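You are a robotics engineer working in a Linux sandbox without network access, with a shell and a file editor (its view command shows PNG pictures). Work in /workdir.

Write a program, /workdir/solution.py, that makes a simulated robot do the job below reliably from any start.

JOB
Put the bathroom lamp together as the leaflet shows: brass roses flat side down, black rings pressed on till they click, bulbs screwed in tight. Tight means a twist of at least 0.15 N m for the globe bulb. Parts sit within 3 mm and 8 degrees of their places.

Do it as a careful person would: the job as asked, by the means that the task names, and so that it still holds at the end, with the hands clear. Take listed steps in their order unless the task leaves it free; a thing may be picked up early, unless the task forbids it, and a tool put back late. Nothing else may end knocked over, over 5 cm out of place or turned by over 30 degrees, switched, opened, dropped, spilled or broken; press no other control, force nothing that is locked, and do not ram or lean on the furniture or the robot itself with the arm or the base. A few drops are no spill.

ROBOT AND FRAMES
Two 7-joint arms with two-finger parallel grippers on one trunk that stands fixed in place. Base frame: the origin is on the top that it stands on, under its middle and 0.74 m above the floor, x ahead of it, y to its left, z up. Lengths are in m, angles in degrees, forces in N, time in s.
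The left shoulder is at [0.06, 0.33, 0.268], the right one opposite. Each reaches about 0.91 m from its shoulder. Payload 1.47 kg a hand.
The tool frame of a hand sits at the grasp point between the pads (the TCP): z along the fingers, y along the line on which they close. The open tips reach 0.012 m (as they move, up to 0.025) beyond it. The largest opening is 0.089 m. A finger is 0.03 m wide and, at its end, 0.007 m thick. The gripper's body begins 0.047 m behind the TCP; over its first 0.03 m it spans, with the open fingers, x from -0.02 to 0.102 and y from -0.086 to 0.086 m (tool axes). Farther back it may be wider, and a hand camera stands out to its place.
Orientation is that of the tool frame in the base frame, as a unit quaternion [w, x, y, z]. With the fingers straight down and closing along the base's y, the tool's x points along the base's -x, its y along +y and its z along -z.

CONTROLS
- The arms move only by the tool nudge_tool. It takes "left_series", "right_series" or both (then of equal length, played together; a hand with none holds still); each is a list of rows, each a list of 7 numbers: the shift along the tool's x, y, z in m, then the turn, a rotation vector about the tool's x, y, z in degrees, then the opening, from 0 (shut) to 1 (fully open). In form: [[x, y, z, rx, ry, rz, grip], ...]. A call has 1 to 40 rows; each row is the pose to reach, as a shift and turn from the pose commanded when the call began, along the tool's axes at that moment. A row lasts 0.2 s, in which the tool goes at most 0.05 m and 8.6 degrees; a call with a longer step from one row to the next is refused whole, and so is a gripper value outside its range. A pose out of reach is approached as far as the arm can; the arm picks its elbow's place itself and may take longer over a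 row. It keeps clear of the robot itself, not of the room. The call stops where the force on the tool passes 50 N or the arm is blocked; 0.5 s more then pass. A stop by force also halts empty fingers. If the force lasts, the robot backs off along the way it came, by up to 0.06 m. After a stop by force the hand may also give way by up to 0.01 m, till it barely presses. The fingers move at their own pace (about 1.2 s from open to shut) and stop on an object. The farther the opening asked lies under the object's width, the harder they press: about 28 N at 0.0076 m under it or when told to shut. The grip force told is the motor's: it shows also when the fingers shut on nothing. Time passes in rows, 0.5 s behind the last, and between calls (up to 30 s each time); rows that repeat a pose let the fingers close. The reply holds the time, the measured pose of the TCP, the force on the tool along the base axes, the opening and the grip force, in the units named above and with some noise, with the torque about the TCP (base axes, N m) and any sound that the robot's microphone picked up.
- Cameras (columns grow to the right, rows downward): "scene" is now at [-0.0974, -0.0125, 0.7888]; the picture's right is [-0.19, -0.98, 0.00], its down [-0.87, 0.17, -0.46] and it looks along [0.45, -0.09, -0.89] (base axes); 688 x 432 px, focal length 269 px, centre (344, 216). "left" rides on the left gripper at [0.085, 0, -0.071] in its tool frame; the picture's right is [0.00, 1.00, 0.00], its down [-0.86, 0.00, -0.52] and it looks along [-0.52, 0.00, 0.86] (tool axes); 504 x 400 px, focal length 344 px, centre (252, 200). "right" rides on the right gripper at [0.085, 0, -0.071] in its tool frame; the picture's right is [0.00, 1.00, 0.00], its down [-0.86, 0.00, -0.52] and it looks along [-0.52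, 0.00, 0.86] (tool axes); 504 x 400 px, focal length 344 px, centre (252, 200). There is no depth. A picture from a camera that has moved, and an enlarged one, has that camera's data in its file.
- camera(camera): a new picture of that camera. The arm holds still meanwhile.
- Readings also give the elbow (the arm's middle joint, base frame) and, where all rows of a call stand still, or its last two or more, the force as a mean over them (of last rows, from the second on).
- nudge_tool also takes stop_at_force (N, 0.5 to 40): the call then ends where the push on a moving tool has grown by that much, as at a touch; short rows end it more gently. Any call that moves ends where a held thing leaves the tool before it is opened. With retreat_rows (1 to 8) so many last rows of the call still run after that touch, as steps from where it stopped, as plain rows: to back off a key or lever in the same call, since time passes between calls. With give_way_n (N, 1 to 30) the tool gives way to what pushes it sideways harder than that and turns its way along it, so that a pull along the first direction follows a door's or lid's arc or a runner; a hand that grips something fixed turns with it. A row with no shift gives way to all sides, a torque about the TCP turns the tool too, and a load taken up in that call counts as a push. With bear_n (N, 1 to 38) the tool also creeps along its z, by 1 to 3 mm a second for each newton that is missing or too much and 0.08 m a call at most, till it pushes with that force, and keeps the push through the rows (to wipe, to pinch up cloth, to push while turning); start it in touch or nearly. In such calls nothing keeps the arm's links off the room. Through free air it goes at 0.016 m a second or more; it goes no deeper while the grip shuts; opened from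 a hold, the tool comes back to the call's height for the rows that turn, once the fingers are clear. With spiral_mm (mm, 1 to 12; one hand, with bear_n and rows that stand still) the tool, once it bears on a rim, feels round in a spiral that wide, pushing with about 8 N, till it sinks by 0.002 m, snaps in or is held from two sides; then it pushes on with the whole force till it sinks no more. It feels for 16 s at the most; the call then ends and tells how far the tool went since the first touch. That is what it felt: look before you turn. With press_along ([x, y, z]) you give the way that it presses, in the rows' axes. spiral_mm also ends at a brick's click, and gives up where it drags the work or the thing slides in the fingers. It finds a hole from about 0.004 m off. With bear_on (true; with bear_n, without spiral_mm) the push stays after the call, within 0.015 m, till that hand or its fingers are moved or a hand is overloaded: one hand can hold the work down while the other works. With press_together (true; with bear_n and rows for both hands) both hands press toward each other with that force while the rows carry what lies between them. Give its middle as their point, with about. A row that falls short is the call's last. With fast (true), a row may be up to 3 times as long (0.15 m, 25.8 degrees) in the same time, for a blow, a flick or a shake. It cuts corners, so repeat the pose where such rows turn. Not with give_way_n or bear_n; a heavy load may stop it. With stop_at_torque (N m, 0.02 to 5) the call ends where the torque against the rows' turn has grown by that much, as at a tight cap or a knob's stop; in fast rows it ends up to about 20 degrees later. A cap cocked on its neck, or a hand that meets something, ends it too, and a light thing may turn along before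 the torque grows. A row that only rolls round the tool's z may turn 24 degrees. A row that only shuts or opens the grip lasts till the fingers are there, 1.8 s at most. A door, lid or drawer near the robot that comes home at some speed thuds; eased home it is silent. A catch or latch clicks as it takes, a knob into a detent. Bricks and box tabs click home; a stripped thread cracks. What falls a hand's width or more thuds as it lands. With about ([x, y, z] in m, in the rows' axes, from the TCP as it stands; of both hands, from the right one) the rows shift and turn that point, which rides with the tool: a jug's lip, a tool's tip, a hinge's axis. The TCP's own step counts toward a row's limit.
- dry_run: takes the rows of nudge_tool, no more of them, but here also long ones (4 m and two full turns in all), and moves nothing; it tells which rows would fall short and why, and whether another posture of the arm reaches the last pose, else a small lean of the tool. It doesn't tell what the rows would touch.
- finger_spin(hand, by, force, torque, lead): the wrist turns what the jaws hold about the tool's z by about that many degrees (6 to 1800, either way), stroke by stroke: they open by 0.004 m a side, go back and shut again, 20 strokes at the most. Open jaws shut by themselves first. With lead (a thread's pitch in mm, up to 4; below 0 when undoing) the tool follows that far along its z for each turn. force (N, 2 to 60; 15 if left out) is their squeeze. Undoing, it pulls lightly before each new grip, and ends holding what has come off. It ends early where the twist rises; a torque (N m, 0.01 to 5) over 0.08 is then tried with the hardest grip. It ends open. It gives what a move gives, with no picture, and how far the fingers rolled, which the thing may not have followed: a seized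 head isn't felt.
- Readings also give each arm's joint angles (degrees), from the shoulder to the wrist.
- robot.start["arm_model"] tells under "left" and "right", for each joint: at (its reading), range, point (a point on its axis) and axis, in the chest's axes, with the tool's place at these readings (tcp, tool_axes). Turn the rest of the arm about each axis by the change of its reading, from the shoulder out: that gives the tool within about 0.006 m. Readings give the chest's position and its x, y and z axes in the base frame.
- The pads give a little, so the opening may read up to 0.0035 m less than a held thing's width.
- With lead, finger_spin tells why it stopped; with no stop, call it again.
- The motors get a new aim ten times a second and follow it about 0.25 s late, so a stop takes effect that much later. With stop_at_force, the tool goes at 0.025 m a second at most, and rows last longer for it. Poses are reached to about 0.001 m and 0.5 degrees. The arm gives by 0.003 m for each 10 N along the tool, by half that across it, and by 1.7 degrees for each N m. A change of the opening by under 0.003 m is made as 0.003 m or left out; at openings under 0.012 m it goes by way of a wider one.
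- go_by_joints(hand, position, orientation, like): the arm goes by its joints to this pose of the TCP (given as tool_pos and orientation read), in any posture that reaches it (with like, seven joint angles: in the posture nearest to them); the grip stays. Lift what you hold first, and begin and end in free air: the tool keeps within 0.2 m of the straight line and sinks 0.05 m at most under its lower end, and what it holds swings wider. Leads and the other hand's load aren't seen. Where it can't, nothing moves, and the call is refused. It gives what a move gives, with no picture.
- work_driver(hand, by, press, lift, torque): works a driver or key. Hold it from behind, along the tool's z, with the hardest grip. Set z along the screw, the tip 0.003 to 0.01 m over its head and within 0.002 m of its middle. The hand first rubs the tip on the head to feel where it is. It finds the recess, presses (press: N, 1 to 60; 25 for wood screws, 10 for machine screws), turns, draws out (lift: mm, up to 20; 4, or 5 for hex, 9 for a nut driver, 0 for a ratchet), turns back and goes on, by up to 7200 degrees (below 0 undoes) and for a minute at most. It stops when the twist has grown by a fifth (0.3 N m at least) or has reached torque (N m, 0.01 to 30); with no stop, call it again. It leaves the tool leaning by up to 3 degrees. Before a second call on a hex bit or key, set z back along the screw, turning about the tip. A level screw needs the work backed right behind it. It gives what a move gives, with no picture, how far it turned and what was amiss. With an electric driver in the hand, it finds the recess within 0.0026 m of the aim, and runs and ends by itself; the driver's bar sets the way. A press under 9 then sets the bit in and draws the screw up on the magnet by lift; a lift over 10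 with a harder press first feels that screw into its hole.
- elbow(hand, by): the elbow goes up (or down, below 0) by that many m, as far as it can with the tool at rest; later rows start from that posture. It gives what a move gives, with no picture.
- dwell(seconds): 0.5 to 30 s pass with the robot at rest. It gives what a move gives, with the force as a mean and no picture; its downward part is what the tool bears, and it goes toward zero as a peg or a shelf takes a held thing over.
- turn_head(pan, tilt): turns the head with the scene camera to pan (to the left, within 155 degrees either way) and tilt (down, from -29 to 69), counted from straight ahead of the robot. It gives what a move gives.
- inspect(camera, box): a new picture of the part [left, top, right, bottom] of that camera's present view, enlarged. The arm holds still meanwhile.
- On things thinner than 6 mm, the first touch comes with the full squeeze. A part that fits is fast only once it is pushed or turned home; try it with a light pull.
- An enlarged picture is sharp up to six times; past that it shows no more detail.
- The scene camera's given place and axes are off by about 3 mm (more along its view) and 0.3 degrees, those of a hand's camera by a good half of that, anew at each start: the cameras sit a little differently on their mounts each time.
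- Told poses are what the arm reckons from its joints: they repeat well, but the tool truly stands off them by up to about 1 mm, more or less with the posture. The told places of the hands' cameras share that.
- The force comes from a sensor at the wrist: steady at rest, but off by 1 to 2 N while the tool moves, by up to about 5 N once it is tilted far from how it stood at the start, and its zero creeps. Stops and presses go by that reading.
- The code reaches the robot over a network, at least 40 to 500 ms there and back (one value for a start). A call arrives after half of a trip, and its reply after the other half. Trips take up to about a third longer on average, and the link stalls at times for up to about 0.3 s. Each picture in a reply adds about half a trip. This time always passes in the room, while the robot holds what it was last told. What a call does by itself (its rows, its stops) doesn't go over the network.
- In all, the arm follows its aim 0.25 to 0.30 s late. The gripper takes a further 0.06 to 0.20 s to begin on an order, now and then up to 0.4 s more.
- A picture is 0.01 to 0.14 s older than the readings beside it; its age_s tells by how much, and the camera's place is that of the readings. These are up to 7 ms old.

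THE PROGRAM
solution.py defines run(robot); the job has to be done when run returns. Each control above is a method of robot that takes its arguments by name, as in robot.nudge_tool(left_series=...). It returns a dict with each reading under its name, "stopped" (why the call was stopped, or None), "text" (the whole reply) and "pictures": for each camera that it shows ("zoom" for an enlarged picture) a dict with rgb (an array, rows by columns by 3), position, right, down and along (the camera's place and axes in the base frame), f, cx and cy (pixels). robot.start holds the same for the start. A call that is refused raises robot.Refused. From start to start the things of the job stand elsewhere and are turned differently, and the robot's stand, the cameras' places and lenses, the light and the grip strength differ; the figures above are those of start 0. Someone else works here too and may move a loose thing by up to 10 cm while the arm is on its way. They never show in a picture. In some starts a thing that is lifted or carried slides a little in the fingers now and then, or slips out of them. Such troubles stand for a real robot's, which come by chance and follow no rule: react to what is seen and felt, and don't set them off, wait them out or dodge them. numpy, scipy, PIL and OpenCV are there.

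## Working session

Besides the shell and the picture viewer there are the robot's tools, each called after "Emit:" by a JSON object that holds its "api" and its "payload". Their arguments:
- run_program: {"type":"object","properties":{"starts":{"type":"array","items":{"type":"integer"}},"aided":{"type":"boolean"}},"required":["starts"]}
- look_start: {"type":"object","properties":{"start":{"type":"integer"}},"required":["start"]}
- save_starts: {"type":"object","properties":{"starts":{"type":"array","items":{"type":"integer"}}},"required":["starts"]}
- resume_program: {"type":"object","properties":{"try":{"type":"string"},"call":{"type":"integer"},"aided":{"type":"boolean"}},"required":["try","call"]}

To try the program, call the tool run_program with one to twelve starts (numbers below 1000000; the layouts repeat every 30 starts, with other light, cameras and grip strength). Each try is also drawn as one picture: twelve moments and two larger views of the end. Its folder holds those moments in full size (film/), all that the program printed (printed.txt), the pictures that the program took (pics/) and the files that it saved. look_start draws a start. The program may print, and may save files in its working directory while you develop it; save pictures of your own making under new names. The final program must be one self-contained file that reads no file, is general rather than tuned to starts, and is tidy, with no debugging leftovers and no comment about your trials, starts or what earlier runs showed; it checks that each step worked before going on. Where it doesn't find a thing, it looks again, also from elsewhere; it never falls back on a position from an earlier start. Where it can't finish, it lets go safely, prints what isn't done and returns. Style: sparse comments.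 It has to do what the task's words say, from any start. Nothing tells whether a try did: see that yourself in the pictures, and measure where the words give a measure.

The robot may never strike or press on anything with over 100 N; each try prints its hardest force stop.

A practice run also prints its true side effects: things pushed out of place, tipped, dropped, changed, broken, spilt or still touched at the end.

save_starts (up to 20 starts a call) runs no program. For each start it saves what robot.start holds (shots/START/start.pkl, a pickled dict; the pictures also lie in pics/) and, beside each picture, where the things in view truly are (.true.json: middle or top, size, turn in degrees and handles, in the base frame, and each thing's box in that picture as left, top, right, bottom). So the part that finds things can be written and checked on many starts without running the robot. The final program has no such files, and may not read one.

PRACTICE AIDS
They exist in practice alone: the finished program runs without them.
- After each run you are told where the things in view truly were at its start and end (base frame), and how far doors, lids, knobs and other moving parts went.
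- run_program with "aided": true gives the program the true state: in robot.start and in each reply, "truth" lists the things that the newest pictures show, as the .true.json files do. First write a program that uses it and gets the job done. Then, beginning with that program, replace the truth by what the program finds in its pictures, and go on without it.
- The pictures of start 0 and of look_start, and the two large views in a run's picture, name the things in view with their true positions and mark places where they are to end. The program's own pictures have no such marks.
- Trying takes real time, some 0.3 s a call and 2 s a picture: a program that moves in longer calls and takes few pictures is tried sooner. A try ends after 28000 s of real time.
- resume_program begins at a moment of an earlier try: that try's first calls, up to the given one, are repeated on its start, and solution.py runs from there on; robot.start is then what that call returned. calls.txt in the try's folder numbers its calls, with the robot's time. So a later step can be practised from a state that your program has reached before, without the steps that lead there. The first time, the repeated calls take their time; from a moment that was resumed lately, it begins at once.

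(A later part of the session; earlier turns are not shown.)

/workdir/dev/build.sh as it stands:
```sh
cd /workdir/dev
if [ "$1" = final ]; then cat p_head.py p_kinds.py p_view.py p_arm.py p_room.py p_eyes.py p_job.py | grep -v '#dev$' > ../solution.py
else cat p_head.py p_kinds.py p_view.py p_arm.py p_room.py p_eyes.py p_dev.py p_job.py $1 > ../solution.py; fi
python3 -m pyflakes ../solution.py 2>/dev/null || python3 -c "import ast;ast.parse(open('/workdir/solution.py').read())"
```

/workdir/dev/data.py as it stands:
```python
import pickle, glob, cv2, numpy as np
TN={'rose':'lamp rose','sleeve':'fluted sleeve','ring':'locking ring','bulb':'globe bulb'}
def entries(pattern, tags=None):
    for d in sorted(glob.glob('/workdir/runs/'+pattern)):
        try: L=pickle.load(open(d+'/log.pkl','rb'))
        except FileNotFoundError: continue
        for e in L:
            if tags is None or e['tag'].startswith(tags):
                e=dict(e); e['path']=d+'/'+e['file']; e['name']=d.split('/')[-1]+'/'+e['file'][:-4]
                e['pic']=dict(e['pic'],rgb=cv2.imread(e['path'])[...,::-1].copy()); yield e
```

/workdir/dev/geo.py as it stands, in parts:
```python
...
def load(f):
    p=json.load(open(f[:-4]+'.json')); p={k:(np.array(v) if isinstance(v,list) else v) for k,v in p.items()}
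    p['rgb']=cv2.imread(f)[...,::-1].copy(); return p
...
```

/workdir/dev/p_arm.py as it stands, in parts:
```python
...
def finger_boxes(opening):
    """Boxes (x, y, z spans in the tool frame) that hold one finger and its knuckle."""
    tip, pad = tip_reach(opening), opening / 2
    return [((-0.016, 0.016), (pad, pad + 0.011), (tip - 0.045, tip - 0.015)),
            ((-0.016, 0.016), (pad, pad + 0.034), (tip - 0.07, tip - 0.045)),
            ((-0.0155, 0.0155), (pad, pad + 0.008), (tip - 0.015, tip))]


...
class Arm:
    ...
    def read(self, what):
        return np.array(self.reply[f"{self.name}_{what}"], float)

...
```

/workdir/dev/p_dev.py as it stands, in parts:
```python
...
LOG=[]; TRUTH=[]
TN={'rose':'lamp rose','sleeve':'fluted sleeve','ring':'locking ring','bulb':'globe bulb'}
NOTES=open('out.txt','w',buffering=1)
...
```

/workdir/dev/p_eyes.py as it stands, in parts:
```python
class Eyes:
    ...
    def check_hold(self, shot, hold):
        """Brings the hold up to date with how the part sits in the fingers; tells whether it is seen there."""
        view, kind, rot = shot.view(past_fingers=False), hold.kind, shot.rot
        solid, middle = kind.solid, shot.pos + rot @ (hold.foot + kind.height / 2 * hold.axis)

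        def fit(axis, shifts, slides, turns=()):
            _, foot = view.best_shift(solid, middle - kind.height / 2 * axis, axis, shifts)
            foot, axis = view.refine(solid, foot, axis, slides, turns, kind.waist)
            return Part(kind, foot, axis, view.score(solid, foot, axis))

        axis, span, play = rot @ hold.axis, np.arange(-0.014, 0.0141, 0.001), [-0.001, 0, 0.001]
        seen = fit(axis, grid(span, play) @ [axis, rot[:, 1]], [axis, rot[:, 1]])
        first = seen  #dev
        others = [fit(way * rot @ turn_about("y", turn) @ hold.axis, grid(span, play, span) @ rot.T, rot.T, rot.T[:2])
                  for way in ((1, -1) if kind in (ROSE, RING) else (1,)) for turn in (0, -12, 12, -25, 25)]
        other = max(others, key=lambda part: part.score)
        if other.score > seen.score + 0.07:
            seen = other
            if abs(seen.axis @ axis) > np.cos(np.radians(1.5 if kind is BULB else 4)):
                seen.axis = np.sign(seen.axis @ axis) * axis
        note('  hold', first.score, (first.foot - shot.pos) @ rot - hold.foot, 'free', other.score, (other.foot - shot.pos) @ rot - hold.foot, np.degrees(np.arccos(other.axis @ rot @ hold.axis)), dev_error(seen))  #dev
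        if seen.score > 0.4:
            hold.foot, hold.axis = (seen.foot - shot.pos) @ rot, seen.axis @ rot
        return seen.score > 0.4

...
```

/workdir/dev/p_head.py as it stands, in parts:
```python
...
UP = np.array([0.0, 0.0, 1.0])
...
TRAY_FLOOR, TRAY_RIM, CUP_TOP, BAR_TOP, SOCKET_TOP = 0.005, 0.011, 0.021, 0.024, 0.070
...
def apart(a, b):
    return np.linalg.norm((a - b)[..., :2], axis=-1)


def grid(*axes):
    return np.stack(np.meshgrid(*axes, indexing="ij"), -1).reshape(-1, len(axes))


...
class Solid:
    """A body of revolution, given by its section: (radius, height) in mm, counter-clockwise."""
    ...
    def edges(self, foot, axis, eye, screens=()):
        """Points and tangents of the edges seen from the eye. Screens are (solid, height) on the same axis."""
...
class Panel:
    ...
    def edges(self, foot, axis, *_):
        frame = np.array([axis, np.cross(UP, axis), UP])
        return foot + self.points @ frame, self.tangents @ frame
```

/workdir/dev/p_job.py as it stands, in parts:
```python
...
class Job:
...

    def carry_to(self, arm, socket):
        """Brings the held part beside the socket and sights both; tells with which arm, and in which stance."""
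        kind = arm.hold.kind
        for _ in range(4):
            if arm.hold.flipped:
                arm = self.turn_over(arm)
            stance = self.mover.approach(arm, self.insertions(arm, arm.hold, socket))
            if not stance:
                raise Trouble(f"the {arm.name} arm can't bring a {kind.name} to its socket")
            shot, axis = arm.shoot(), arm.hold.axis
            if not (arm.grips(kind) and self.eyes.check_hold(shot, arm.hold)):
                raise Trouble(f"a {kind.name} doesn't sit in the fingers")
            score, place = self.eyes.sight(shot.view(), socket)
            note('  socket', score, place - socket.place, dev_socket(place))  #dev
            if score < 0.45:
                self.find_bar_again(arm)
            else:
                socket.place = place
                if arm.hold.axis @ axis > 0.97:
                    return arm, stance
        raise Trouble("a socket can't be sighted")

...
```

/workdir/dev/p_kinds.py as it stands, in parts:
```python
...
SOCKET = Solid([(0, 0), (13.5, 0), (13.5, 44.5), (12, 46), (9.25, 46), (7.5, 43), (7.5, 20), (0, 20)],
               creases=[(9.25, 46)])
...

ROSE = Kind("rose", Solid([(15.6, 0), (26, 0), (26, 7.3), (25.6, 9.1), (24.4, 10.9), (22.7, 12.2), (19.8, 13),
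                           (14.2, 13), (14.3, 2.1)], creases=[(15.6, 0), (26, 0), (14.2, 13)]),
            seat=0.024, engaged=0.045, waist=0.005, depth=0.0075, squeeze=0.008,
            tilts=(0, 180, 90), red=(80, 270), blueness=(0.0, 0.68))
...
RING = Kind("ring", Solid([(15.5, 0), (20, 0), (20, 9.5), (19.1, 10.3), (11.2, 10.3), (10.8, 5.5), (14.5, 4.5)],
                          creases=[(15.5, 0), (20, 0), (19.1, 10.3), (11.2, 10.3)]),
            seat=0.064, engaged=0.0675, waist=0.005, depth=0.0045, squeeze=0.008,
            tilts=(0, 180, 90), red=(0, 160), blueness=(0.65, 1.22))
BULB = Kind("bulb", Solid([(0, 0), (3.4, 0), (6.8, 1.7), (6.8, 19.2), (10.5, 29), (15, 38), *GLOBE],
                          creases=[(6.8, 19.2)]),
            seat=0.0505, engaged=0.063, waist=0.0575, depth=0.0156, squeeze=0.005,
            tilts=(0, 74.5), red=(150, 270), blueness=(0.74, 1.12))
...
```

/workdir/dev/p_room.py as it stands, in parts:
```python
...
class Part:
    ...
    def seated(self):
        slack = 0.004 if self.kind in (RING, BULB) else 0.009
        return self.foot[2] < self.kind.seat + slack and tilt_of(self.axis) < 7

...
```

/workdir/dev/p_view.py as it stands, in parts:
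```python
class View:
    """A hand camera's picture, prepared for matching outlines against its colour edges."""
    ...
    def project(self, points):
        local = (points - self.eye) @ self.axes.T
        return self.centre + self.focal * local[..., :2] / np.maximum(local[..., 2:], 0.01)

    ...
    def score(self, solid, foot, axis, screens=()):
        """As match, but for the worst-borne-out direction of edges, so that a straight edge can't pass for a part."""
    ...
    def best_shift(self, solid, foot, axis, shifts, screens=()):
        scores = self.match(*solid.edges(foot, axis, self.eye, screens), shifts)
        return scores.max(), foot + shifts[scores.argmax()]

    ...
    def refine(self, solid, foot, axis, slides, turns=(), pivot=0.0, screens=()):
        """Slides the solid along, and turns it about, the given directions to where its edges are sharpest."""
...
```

```bash
cd /workdir/runs; for d in 023_*; do echo == $d; grep -E "^(END|TROUBLE)|!!|swinging|calibrated" $d/out.txt | cut -c1-220; grep -E "^  hold" $d/out.txt | cut -c1-150 | awk 'NR<=100' | head -14; done
```

```text
== 023_start17
calibrated right [0.0005, 0.0008, 0.003] [0.3913, -0.0404, -0.0001, -0.0, 0.0001] [-0.0022, 0.0212, 0.0022, -0.0212, 0.0, 0.0]
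calibrated left [0.0003, -0.0005, -0.0019] [0.3896, -0.04, -0.0, 0.0, 0.0] [0.2628, -0.0188, -0.2628, 0.0186, 0.0, 0.0002]
  !! [25.5, 17.2, 27.6, 117.9, -10.4, 47.5, -37.7] ['stopped in row 1 (right hand): the held thing left the tool; the commanded pose is now the measured one']
  !! [17.7, 3.6, 23.5, 132.7, -2.0, 44.2, -43.4] ['stopped in row 1 (right hand): the held thing left the tool; the commanded pose is now the measured one']
END [] 651.6
  hold 0.5152 [0.0, -0.0001, 0.0005] free 0.7496 [0.0033, 0.0, -0.0022] nan ERR [-0.7, -2.4, 1.7] tilt 0/0
  hold 0.557 [0.0, -0.0, -0.0001] free 0.8324 [0.0029, 0.0001, -0.0026] nan ERR [-0.6, -2.3, 2.1] tilt 0/1
  hold 0.4867 [-0.0, 0.0007, -0.0008] free 0.8225 [0.0033, 0.0004, -0.0036] 0.0 ERR [0.0, -2.6, 3.4] tilt 0/0
  hold 0.607 [0.0, 0.0003, 0.0002] free 0.7139 [0.0016, 0.0003, -0.0011] 0.0 ERR [-1.0, -0.8, 1.0] tilt 0/0
  hold 0.6015 [-0.0, 0.0003, -0.0019] free 0.6271 [0.0008, 0.0002, -0.0026] 0.4188 ERR [-1.0, 0.0, 0.3] tilt 0/0
  hold 0.6086 [-0.0, 0.0004, -0.0016] free 0.6929 [0.0012, 0.0004, -0.0026] nan ERR [-0.9, -0.8, 0.5] tilt 0/0
  hold 0.724 [-0.0, 0.0004, 0.0006] free 0.7278 [-0.0001, 0.0003, 0.0007] 0.2255 ERR [1.0, 0.6, -0.4] tilt 0/0
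  hold 0.7329 [0.0, 0.0006, 0.0006] free 0.7277 [-0.0, 0.0005, 0.0007] 0.4292 ERR [0.4, -0.4, -0.4] tilt 0/0
  hold 0.8702 [0.0, 0.0007, 0.0011] free 0.8563 [0.0005, 0.0007, 0.0006] 0.1187 ERR [0.3, -0.7, -1.0] tilt 0/0
  hold 0.7902 [0.0, 0.0003, 0.0007] free 0.7832 [0.0004, 0.0001, 0.0007] 0.4727 ERR [0.3, -0.7, -1.3] tilt 0/0
  hold 0.6288 [-0.0, 0.0005, 0.0007] free 0.6491 [-0.0003, 0.0005, 0.001] 0.2002 ERR [0.0, -0.9, -0.7] tilt 0/0
  hold 0.7394 [0.0, 0.0003, 0.0004] free 0.7816 [-0.0002, -0.0002, 0.0006] 0.5195 ERR [0.4, -0.8, -0.8] tilt 0/1
== 023_start22
calibrated right [-0.0003, -0.0013, 0.0004] [0.2434, -0.0006, 0.0, 0.0, -0.0001] [-0.0043, 0.041, 0.0043, -0.041, -0.0, 0.0]
calibrated left [0.0006, 0.001, -0.0028] [0.243, 0.0009, -0.0, -0.0, 0.0] [-0.1389, 0.0135, 0.1389, -0.0135, -0.0, 0.0]
  !! [47.5, -31.6, 24.3, 162.9, 17.0, 47.7, -57.8] ['stopped in row 1 (right hand): the held thing left the tool; the commanded pose is now the measured one']
END [] 703.5
  hold 0.5632 [-0.0, 0.0009, 0.0002] free 0.8347 [0.0026, 0.001, -0.0019] 0.0 ERR [-1.9, -1.0, 2.0] tilt 0/0
  hold 0.681 [0.0, 0.0006, 0.0048] free 0.8421 [0.0018, 0.0007, 0.003] 0.0 ERR [-0.5, -1.2, 2.1] tilt 0/0
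  hold 0.6374 [-0.0, 0.001, -0.0] free 0.7236 [0.0013, 0.001, -0.0015] nan ERR [-0.8, -1.1, 0.7] tilt 0/0
  hold 0.6106 [0.0, 0.0016, 0.0001] free 0.6245 [0.0009, 0.0015, -0.0009] 0.9226 ERR [-1.2, 1.7, -0.7] tilt 0/0
  hold 0.7385 [0.0, 0.001, -0.0005] free 0.7734 [0.0007, 0.0009, -0.0013] 0.5126 ERR [-1.0, 0.8, 0.1] tilt 0/0
  hold 0.6253 [0.0002, 0.0013, 0.0004] free 0.678 [0.0016, 0.001, -0.0011] 0.2981 ERR [-1.0, 1.6, -0.6] tilt 0/0
  hold 0.7394 [-0.0, -0.0005, 0.0006] free 0.7295 [0.0005, -0.0005, 0.0002] 0.0978 ERR [0.1, -0.4, -0.2] tilt 0/0
  hold 0.7996 [-0.0, -0.0007, -0.0001] free 0.8177 [0.0004, -0.0007, -0.0005] 0.2467 ERR [0.0, -0.4, -0.3] tilt 0/0
  hold 0.5761 [-0.0002, -0.0005, -0.0004] free 0.5714 [-0.0002, -0.0005, -0.0004] 0.1678 ERR [-0.2, -0.4, 0.1] tilt 0/0
  hold 0.635 [-0.0, -0.0005, 0.0007] free 0.7978 [0.0002, 0.0013, 0.0009] 1.8627 ERR [0.2, -1.8, -0.7] tilt 2/2
  hold 0.407 [-0.0, -0.0012, -0.0012] free 0.7798 [-0.002, -0.0009, 0.0019] 0.0 ERR [-0.2, -1.4, -1.0] tilt 0/1
  hold 0.7169 [0.0004, -0.0007, 0.0015] free 0.7196 [0.0009, -0.0008, 0.0013] 0.4602 ERR [-0.2, -2.5, -1.6] tilt 0/0
== 023_start29
calibrated right [-0.0009, -0.0001, 0.0032] [0.2418, 0.1378, -0.0001, 0.0, 0.0002] [0.0029, -0.0486, -0.0029, 0.0486, 0.0, 0.0]
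calibrated left [-0.0004, -0.001, -0.003] [0.2419, 0.1384, 0.0, -0.0, -0.0] [-0.0055, -0.0009, 0.0055, 0.0009, -0.0, 0.0]
  !! [34.7, 34.1, 33.0, 96.1, -21.3, 56.4, -31.5] ['head pan, tilt: [14.0, 62.1]', 'stopped in row 1 (right hand): the held thing left the tool; the commanded pose is now the measured one']
  !! [55.0, 5.0, 28.3, 117.8, -10.3, 71.0, -25.7] ['right hand out of reach, approached as far as the arm can: row 2 (row 2: the arm would meet the other arm; short by 0.008 m and 0.0 degrees)', 'head pan, tilt: [14.0, 6
END [] 696.0
  hold 0.6295 [-0.0, 0.001, 0.0002] free 0.7607 [0.0018, 0.0008, -0.0016] nan ERR [-0.3, -1.5, 1.7] tilt 0/0
  hold 0.6352 [0.0, 0.0013, 0.0013] free 0.831 [0.0019, 0.0012, -0.0005] 0.0 ERR [-1.2, -1.7, 1.0] tilt 0/0
  hold 0.5786 [-0.0007, 0.0018, 0.0015] free 0.8717 [0.0037, 0.0011, -0.0018] nan ERR [-2.3, -0.1, 2.5] tilt 0/0
  hold 0.5621 [0.0, 0.001, -0.0007] free 0.6717 [-0.0018, 0.0013, 0.0007] nan ERR [-1.5, 0.8, -0.7] tilt 0/0
  hold 0.687 [0.0, 0.001, 0.0007] free 0.6843 [-0.0, 0.001, 0.0006] 0.5092 ERR [-0.6, 0.7, -0.4] tilt 0/0
  hold 0.5524 [-0.0003, 0.0012, 0.0013] free 0.6045 [0.0011, 0.001, 0.0001] 0.1376 ERR [-0.6, 0.6, -1.0] tilt 0/0
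  hold 0.7215 [0.0, -0.0004, 0.002] free 0.7531 [0.0012, -0.0004, 0.0008] 0.1831 ERR [-0.3, -0.6, -1.2] tilt 0/0
  hold 0.787 [0.0, -0.0005, 0.0007] free 0.8029 [0.0007, -0.0005, 0.0] 0.3499 ERR [-0.4, -0.7, -0.8] tilt 0/1
  hold 0.7322 [-0.0, -0.0006, -0.0004] free 0.7275 [-0.0009, -0.0006, 0.0004] 0.4615 ERR [-1.5, 1.5, 0.4] tilt 0/0
  hold 0.7873 [-0.0, -0.0005, 0.0017] free 0.7726 [0.0, -0.0008, 0.0016] 0.4732 ERR [-1.3, -1.2, -2.0] tilt 0/0
  hold 0.618 [-0.0, -0.0006, -0.0006] free 0.7582 [-0.0012, -0.0013, 0.0008] 0.0 ERR [-1.7, -1.6, -2.1] tilt 0/0
  hold 0.723 [0.0001, -0.0, 0.0005] free 0.7363 [0.0007, 0.0004, -0.0001] 0.8044 ERR [-0.8, -1.4, -1.2] tilt 0/1
== 023_start6
calibrated right [-0.001, 0.0002, -0.0013] [0.31, -0.0906, 0.0001, 0.0, -0.0002] [-0.0093, 0.0595, 0.0093, -0.0595, 0.0, 0.0]
calibrated left [-0.0015, -0.0013, 0.0001] [0.3111, -0.0906, 0.0001, -0.0, -0.0002] [0.1181, -0.0313, -0.1181, 0.0313, 0.0, 0.0]
TROUBLE the fingers missed a sleeve t 166.7 [0.3583, 0.2357, 0.0331]
  !! [0.1, -36.3, 31.5, 164.4, 24.1, 50.3, -63.6] ['stopped in row 1 (right hand): the held thing left the tool; the commanded pose is now the measured one']
END [] 716.8
  hold 0.7376 [-0.0, -0.0004, -0.0009] free 0.7934 [0.0007, -0.0004, -0.0015] 0.1314 ERR [0.6, -0.6, 0.8] tilt 0/0
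  hold 0.6514 [-0.0, -0.0008, 0.0008] free 0.7202 [0.0019, -0.0006, -0.001] 0.2575 ERR [1.0, 0.9, 0.4] tilt 0/0
  hold 0.6943 [-0.0, -0.0002, 0.0] free 0.7826 [0.0015, -0.0001, -0.0014] nan ERR [0.6, -0.5, 1.8] tilt 0/0
  hold 0.5871 [-0.0, -0.0004, -0.0003] free 0.6202 [-0.0002, -0.0002, -0.0002] 1.0155 ERR [0.7, 0.0, 0.7] tilt 0/0
  hold 0.6413 [0.0, 0.0002, 0.0017] free 0.6229 [0.0013, -0.0001, 0.0005] 0.6249 ERR [-0.1, 1.0, -1.0] tilt 0/0
  hold 0.5681 [0.0003, -0.0007, 0.001] free 0.6079 [0.0015, -0.0009, -0.0002] 0.3759 ERR [-0.2, 0.6, -0.1] tilt 0/0
  hold 0.6347 [0.0, 0.0001, 0.0006] free 0.6334 [0.0001, -0.0, 0.0004] 0.9046 ERR [-0.9, 0.5, -0.4] tilt 0/0
  hold 0.6391 [0.0, -0.0, -0.0] free 0.6946 [-0.0002, -0.0001, 0.0001] 0.9503 ERR [-0.2, 1.2, 0.1] tilt 0/0
  hold 0.8391 [0.0002, -0.0005, -0.0006] free 0.8507 [-0.0001, -0.0005, -0.0004] 0.698 ERR [0.3, 0.4, 1.1] tilt 0/0
  hold 0.7746 [-0.0, -0.0002, -0.0004] free 0.7646 [0.0002, 0.0002, -0.0003] 0.5716 ERR [-0.4, 0.4, 0.2] tilt 0/1
  hold 0.6769 [0.0, 0.0, 0.0006] free 0.6696 [0.001, -0.0001, 0.0002] 0.6222 ERR [-0.5, -0.5, -0.6] tilt 0/0
  hold 0.6797 [0.0, -0.0004, 0.0024] free 0.6826 [0.0005, -0.0005, 0.002] 0.0826 ERR [-1.0, -0.2, 0.2] tilt 0/0
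```

View /workdir/runs/023_start22/film.png

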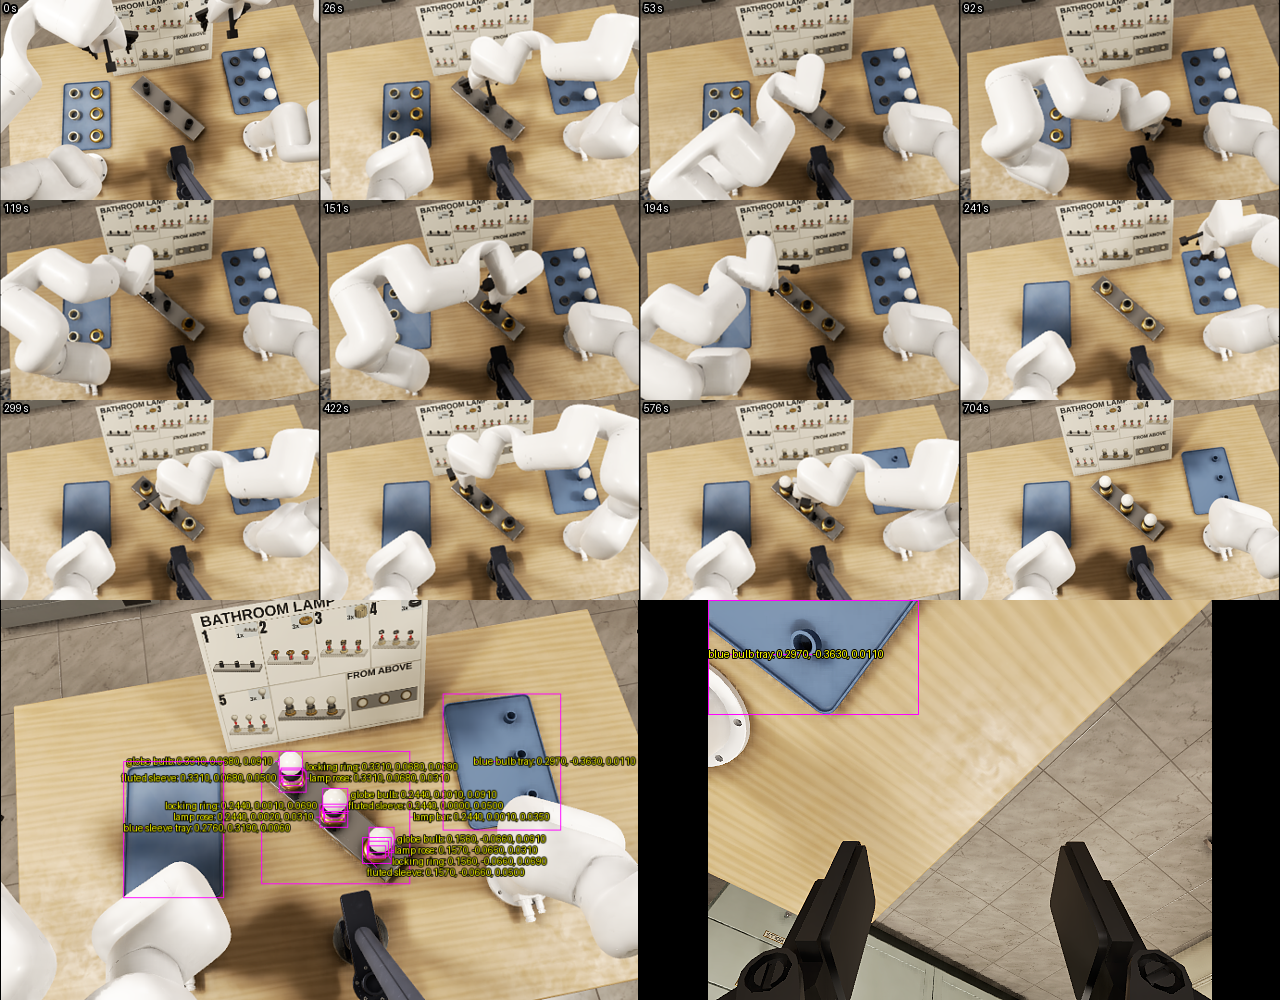

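```bash
cd /workdir/dev; cat V.py; cat > t10.py <<'EOF'
from V import *
import pickle,glob,sys
obs=[]
for d in sorted(glob.glob('../runs/02[23]_*')):
    for e in pickle.load(open(d+'/log.pkl','rb')):
        if e['tag'] not in('aim_at','carry_to','look_at'): continue
        for t in e['truth']:
            if t['name']=='lamp rose' and np.linalg.norm(np.array(t['centre'])-e['pos'])<0.12 and apart(np.array(t['centre']),e['pos'])<0.02:
                if e['tag']=='look_at' and any(x['name']=='fluted sleeve' and apart(np.array(x['centre']),np.array(t['centre']))<0.01 for x in e['truth']): continue
                if e['tag']=='carry_to' and e['hold'][0]!='rose': continue
                obs.append((d,e,t))
print(len(obs),obs[0][2])
tiles=[]
for d,e,t in obs[:3]+obs[18:21]:
    pic=dict(e['pic'],rgb=cv2.imread(d+'/'+e['file'])[...,::-1].copy())
    v=View(pic,e['rot']@e['delta'],[])
    foot=np.array(t['centre'])-0.0065*UP
    P,T=ROSE.solid.edges(foot,UP,v.eye)
    c=v.project(np.array(t['centre'])); r=int(v.focal*0.032/np.linalg.norm(v.eye-foot)); s=200/r
    M=np.array([[s,0,200-s*c[0]],[0,s,200-s*c[1]]])
    im=cv2.warpAffine(pic['rgb'][...,::-1],M,(400,400),flags=cv2.INTER_CUBIC)
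    for p in v.project(P): cv2.circle(im,tuple(np.round(M@[*p,1]).astype(int)),1,(0,255,0),-1)
    tiles.append(im)
cv2.imwrite('o.png',np.vstack([np.hstack(tiles[:3]),np.hstack(tiles[3:])]))
EOF
timeout 200 python3 t10.py
```

```text
import sys; sys.path.insert(0,'/workdir/dev')
for _f in ('p_head','p_kinds','p_arm','p_view','p_room','p_eyes'): exec(compile(open(f'/workdir/dev/{_f}.py').read(),_f,'exec'))
from data import *; from mont import montage
KN={k.name:k for k in KINDS}
def view_of(e,delta=np.zeros(3)):
    hand=[e['pos']+(grid(*b)*[1,s,1])@e['rot'].T for b in finger_boxes(e['width']) for s in(1,-1)]
    return View(e['pic'],e['rot']@delta,hand)
def draw(v,things,box=None,scale=3,mask=False):
    im=v.rgb[...,::-1].copy()
    if mask: im[v.open==0]=im[v.open==0]//2+[60,0,60]
    if box is None: box=(0,0,im.shape[1],im.shape[0])
    x0,y0,x1,y1=[int(b) for b in box]
    im=cv2.warpAffine(im,np.float32([[scale,0,(0.5-x0)*scale-.5],[0,scale,(0.5-y0)*scale-.5]]),(int((x1-x0)*scale),int((y1-y0)*scale)),flags=cv2.INTER_CUBIC)
    for t in things:
        P,T=t[0].edges(t[1],t[2],v.eye,*t[3:])
        for u,w in (v.project(P)+.5-[x0,y0])*scale-.5: cv2.circle(im,(int(round(u)),int(round(w))),1,(0,0,255),-1)
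    return im
def crop(v,things,at,half,size=330):
    u,w=v.project(np.array(at)); h=v.focal*half/((np.array(at)-v.eye)@v.axes[2]); h=int(h)
    return draw(v,things,(int(u)-h,int(w)-h,int(u)+h,int(w)+h),size/(2*h))
def truths(e,kind): return [t for t in e['truth'] if t['name']==TN[kind.name]]
XY=np.eye(3)[:2]; XYZ=np.eye(3)
def disc(r,step): return grid(*[np.arange(-r,r+1e-9,step)]*2,[0.])

def shot_entries(idx):
    import json
    for i in idx:
        st=pickle.load(open(f'/workdir/shots/{i}/start.pkl','rb'))
        for cam in('left','right'):
            w,x,y,z=st[cam+'_orientation']
            yield dict(name=f'shot{i}{cam}',pic=st['pictures'][cam],pos=np.array(st[cam+'_tool_pos']),rot=Rotation.from_quat([x,y,z,w]).as_matrix(),width=st[cam+'_width'],truth=[t for l in __import__('layouts').layout(i).values() for t in l],tag='survey')

def note(*a): print(*[np.round(x,4).tolist() if isinstance(x,(np.ndarray,float,np.floating)) else x for x in a])
def shot_of(e,delta=np.zeros(3)): return e['pic'],e['rot']@delta,[e['pos']+(grid(*b)*[1,s,1])@e['rot'].T for b in finger_boxes(e['width']) for s in(1,-1)]
def report(room,truth):
    out=[]
    for k in KINDS:
        T=[t for t in truth if t['name']==TN[k.name] and t['foot_top_z'][0]<0.023]; o=[]
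        for p in room.loose(k):
            d,t=min([(apart(p.block.centre,np.array(t['centre'])),t) for t in T]+[(1,None)],key=lambda x:x[0])
            if d<.015: T.remove(t); o.append('%.2f'%p.score+('' if abs(tilt_of(p.axis)-t['tilt'])<10 or (k is SLEEVE and t['tilt']>170) else '(tilt %.0f vs %.0f)'%(tilt_of(p.axis),t['tilt']))+('' if d<.005 else '(d%.0f)'%(d*1000)))
            else: o.append('FALSE%.2f@%s/%.0f'%(p.score,p.foot[:2].round(2),tilt_of(p.axis)))
        out.append(k.name+' '+' '.join(o)+''.join(' MISS%s/%.0f'%(t['centre'][:2],t['tilt']) for t in T))
    return ' | '.join(out)
56 {'name': 'lamp rose', 'centre': [0.358, 0.35, 0.012], 'size': [0.052, 0.052, 0.013], 'yaw': -90.0, 'tilt': 0, 'foot_top_z': [0.005, 0.018]}
```

View /workdir/dev/o.png

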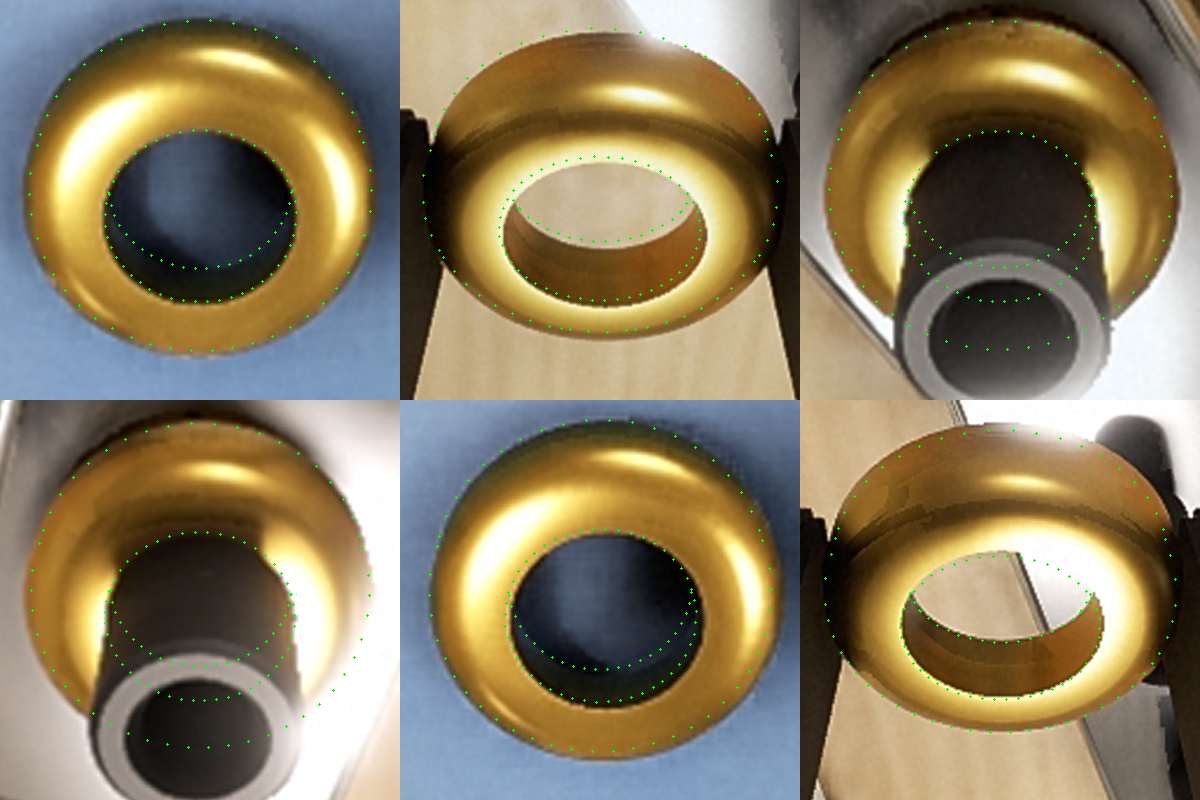

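```bash
cd /workdir/dev; cat > t11.py <<'EOF'
from V import *
exec(open('t10.py').read().split("print(len(obs)")[0])
V_=[]
for d,e,t in obs:
    pic=dict(e['pic'],rgb=cv2.imread(d+'/'+e['file'])[...,::-1].copy())
    hand=[e['pos']+(grid(*b)*[1,s,1])@e['rot'].T for b in finger_boxes(e['width']) for s in(1,-1)] if e['tag']!='carry_to' else []
    V_.append((e['tag'],View(pic,e['rot']@e['delta'],hand),np.array(t['centre'])-0.0065*UP))
def mk(R,s,ri,low):
    sec=[(low,0),(R,0),(R,7.3+s),(R-.4,9.1+s),(R-1.6,10.9+s*.8),(R-3.3,12.2+s*.4),(R-6.2,13),(ri,13),(ri+.1,2.1)]
    return Solid(sec,creases=[(low,0),(R,0),(ri,13)])
for R,s,ri,low in [(26,0,14.2,15.6),(26.3,0,14.2,15.6),(26.5,0,14.2,15.6),(26.7,0,14.2,15.6),(26.5,.7,14.2,15.6),(26.5,-.7,14.2,15.6),(26.5,0,14.0,15.6),(26.5,0,14.4,15.6),(26.5,0,14.2,14.3)]:
    S=mk(R,s,ri,low); res={}
    for tag,v,f in V_:
        scr=[(SOCKET,BAR_TOP-f[2])] if tag=='look_at' else ()
        _,g=v.best_shift(S,f,UP,grid(*[np.arange(-.003,.0031,.001)]*2,np.arange(-.005,.0051,.001)),scr)
        g,_=v.refine(S,g,UP,np.eye(3),screens=scr)
        res.setdefault(tag,[]).append([(g-f)[2]*1000,apart(g,f)*1000,v.score(S,g,UP,scr)])
    print(R,s,ri,low,*['| %s dz %.1f±%.1f xy %.1f sc %.2f'%(k[:5],np.mean(r,0)[0],np.std(r,0)[0],np.mean(r,0)[1],np.mean(r,0)[2]) for k,r in res.items()])
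EOF
timeout 500 python3 t11.py
```

```text
26 0 14.2 15.6 | aim_a dz 2.9±0.8 xy 1.5 sc 0.89 | carry dz 2.0±0.6 xy 1.6 sc 0.81 | look_ dz 4.2±0.9 xy 2.0 sc 0.82
26.3 0 14.2 15.6 | aim_a dz 1.8±0.7 xy 1.1 sc 0.89 | carry dz 1.4±0.6 xy 1.1 sc 0.81 | look_ dz 2.5±0.9 xy 1.3 sc 0.82
26.5 0 14.2 15.6 | aim_a dz 1.1±0.7 xy 0.9 sc 0.89 | carry dz 0.9±0.5 xy 0.9 sc 0.81 | look_ dz 1.2±0.9 xy 0.9 sc 0.83
26.7 0 14.2 15.6 | aim_a dz 0.4±0.6 xy 0.8 sc 0.88 | carry dz 0.5±0.5 xy 0.9 sc 0.80 | look_ dz 0.3±0.8 xy 0.8 sc 0.83
26.5 0.7 14.2 15.6 | aim_a dz 0.6±0.7 xy 0.8 sc 0.88 | carry dz 0.6±0.5 xy 0.9 sc 0.79 | look_ dz 0.6±0.9 xy 0.8 sc 0.82
26.5 -0.7 14.2 15.6 | aim_a dz 1.6±0.7 xy 1.0 sc 0.89 | carry dz 1.2±0.5 xy 1.0 sc 0.81 | look_ dz 1.9±1.1 xy 1.0 sc 0.83
26.5 0 14.0 15.6 | aim_a dz 2.2±0.6 xy 1.2 sc 0.88 | carry dz 1.2±0.6 xy 1.0 sc 0.78 | look_ dz 1.4±0.9 xy 0.9 sc 0.83
26.5 0 14.4 15.6 | aim_a dz 0.1±0.7 xy 0.8 sc 0.89 | carry dz 0.6±0.5 xy 0.9 sc 0.81 | look_ dz 1.4±0.8 xy 0.8 sc 0.82
26.5 0 14.2 14.3 | aim_a dz 1.2±0.7 xy 0.9 sc 0.85 | carry dz 0.9±0.5 xy 0.9 sc 0.73 | look_ dz 1.3±0.9 xy 0.9 sc 0.82
```

```bash
cd /workdir/dev; python3 - <<'EOF'
import re
s=open('p_kinds.py').read()
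s=s.replace('''Solid([(15.6, 0), (26, 0), (26, 7.3), (25.6, 9.1), (24.4, 10.9), (22.7, 12.2), (19.8, 13),
                           (14.2, 13), (14.3, 2.1)], creases=[(15.6, 0), (26, 0), (14.2, 13)]),
            seat=0.024, engaged=0.045, waist=0.005, depth=0.0075, squeeze=0.008,''','''Solid([(15.6, 0), (26.7, 0), (26.7, 7.3), (26.3, 9.1), (25.1, 10.9), (23.4, 12.2), (20.5, 13),
                           (14.25, 13), (14.3, 2.1)], creases=[(15.6, 0), (26.7, 0), (14.25, 13)]),
            seat=0.024, engaged=0.045, waist=0.005, depth=0.0075, squeeze=0.009,''')
open('p_kinds.py','w').write(s)
s=open('p_room.py').read()
s=s.replace("slack = 0.004 if self.kind in (RING, BULB) else 0.009","slack = 0.004 if self.kind in (RING, BULB) else 0.006")
open('p_room.py','w').write(s)
s=open('p_eyes.py').read()
s=s.replace("np.degrees(np.arccos(other.axis @ rot @ hold.axis))","np.degrees(np.arccos(min(1, other.axis @ rot @ hold.axis)))")
open('p_eyes.py','w').write(s)
EOF
cat > chk.sh <<'EOF'
cd /workdir/runs; for d in $1; do echo == $d; grep -E "^(END|TROUBLE)|!!|swinging" $d/out.txt | grep -v "row 1 (right hand): the held thing left" | cut -c1-${2:-200}; done
EOF
sh build.sh
```

```text
(no output)
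```

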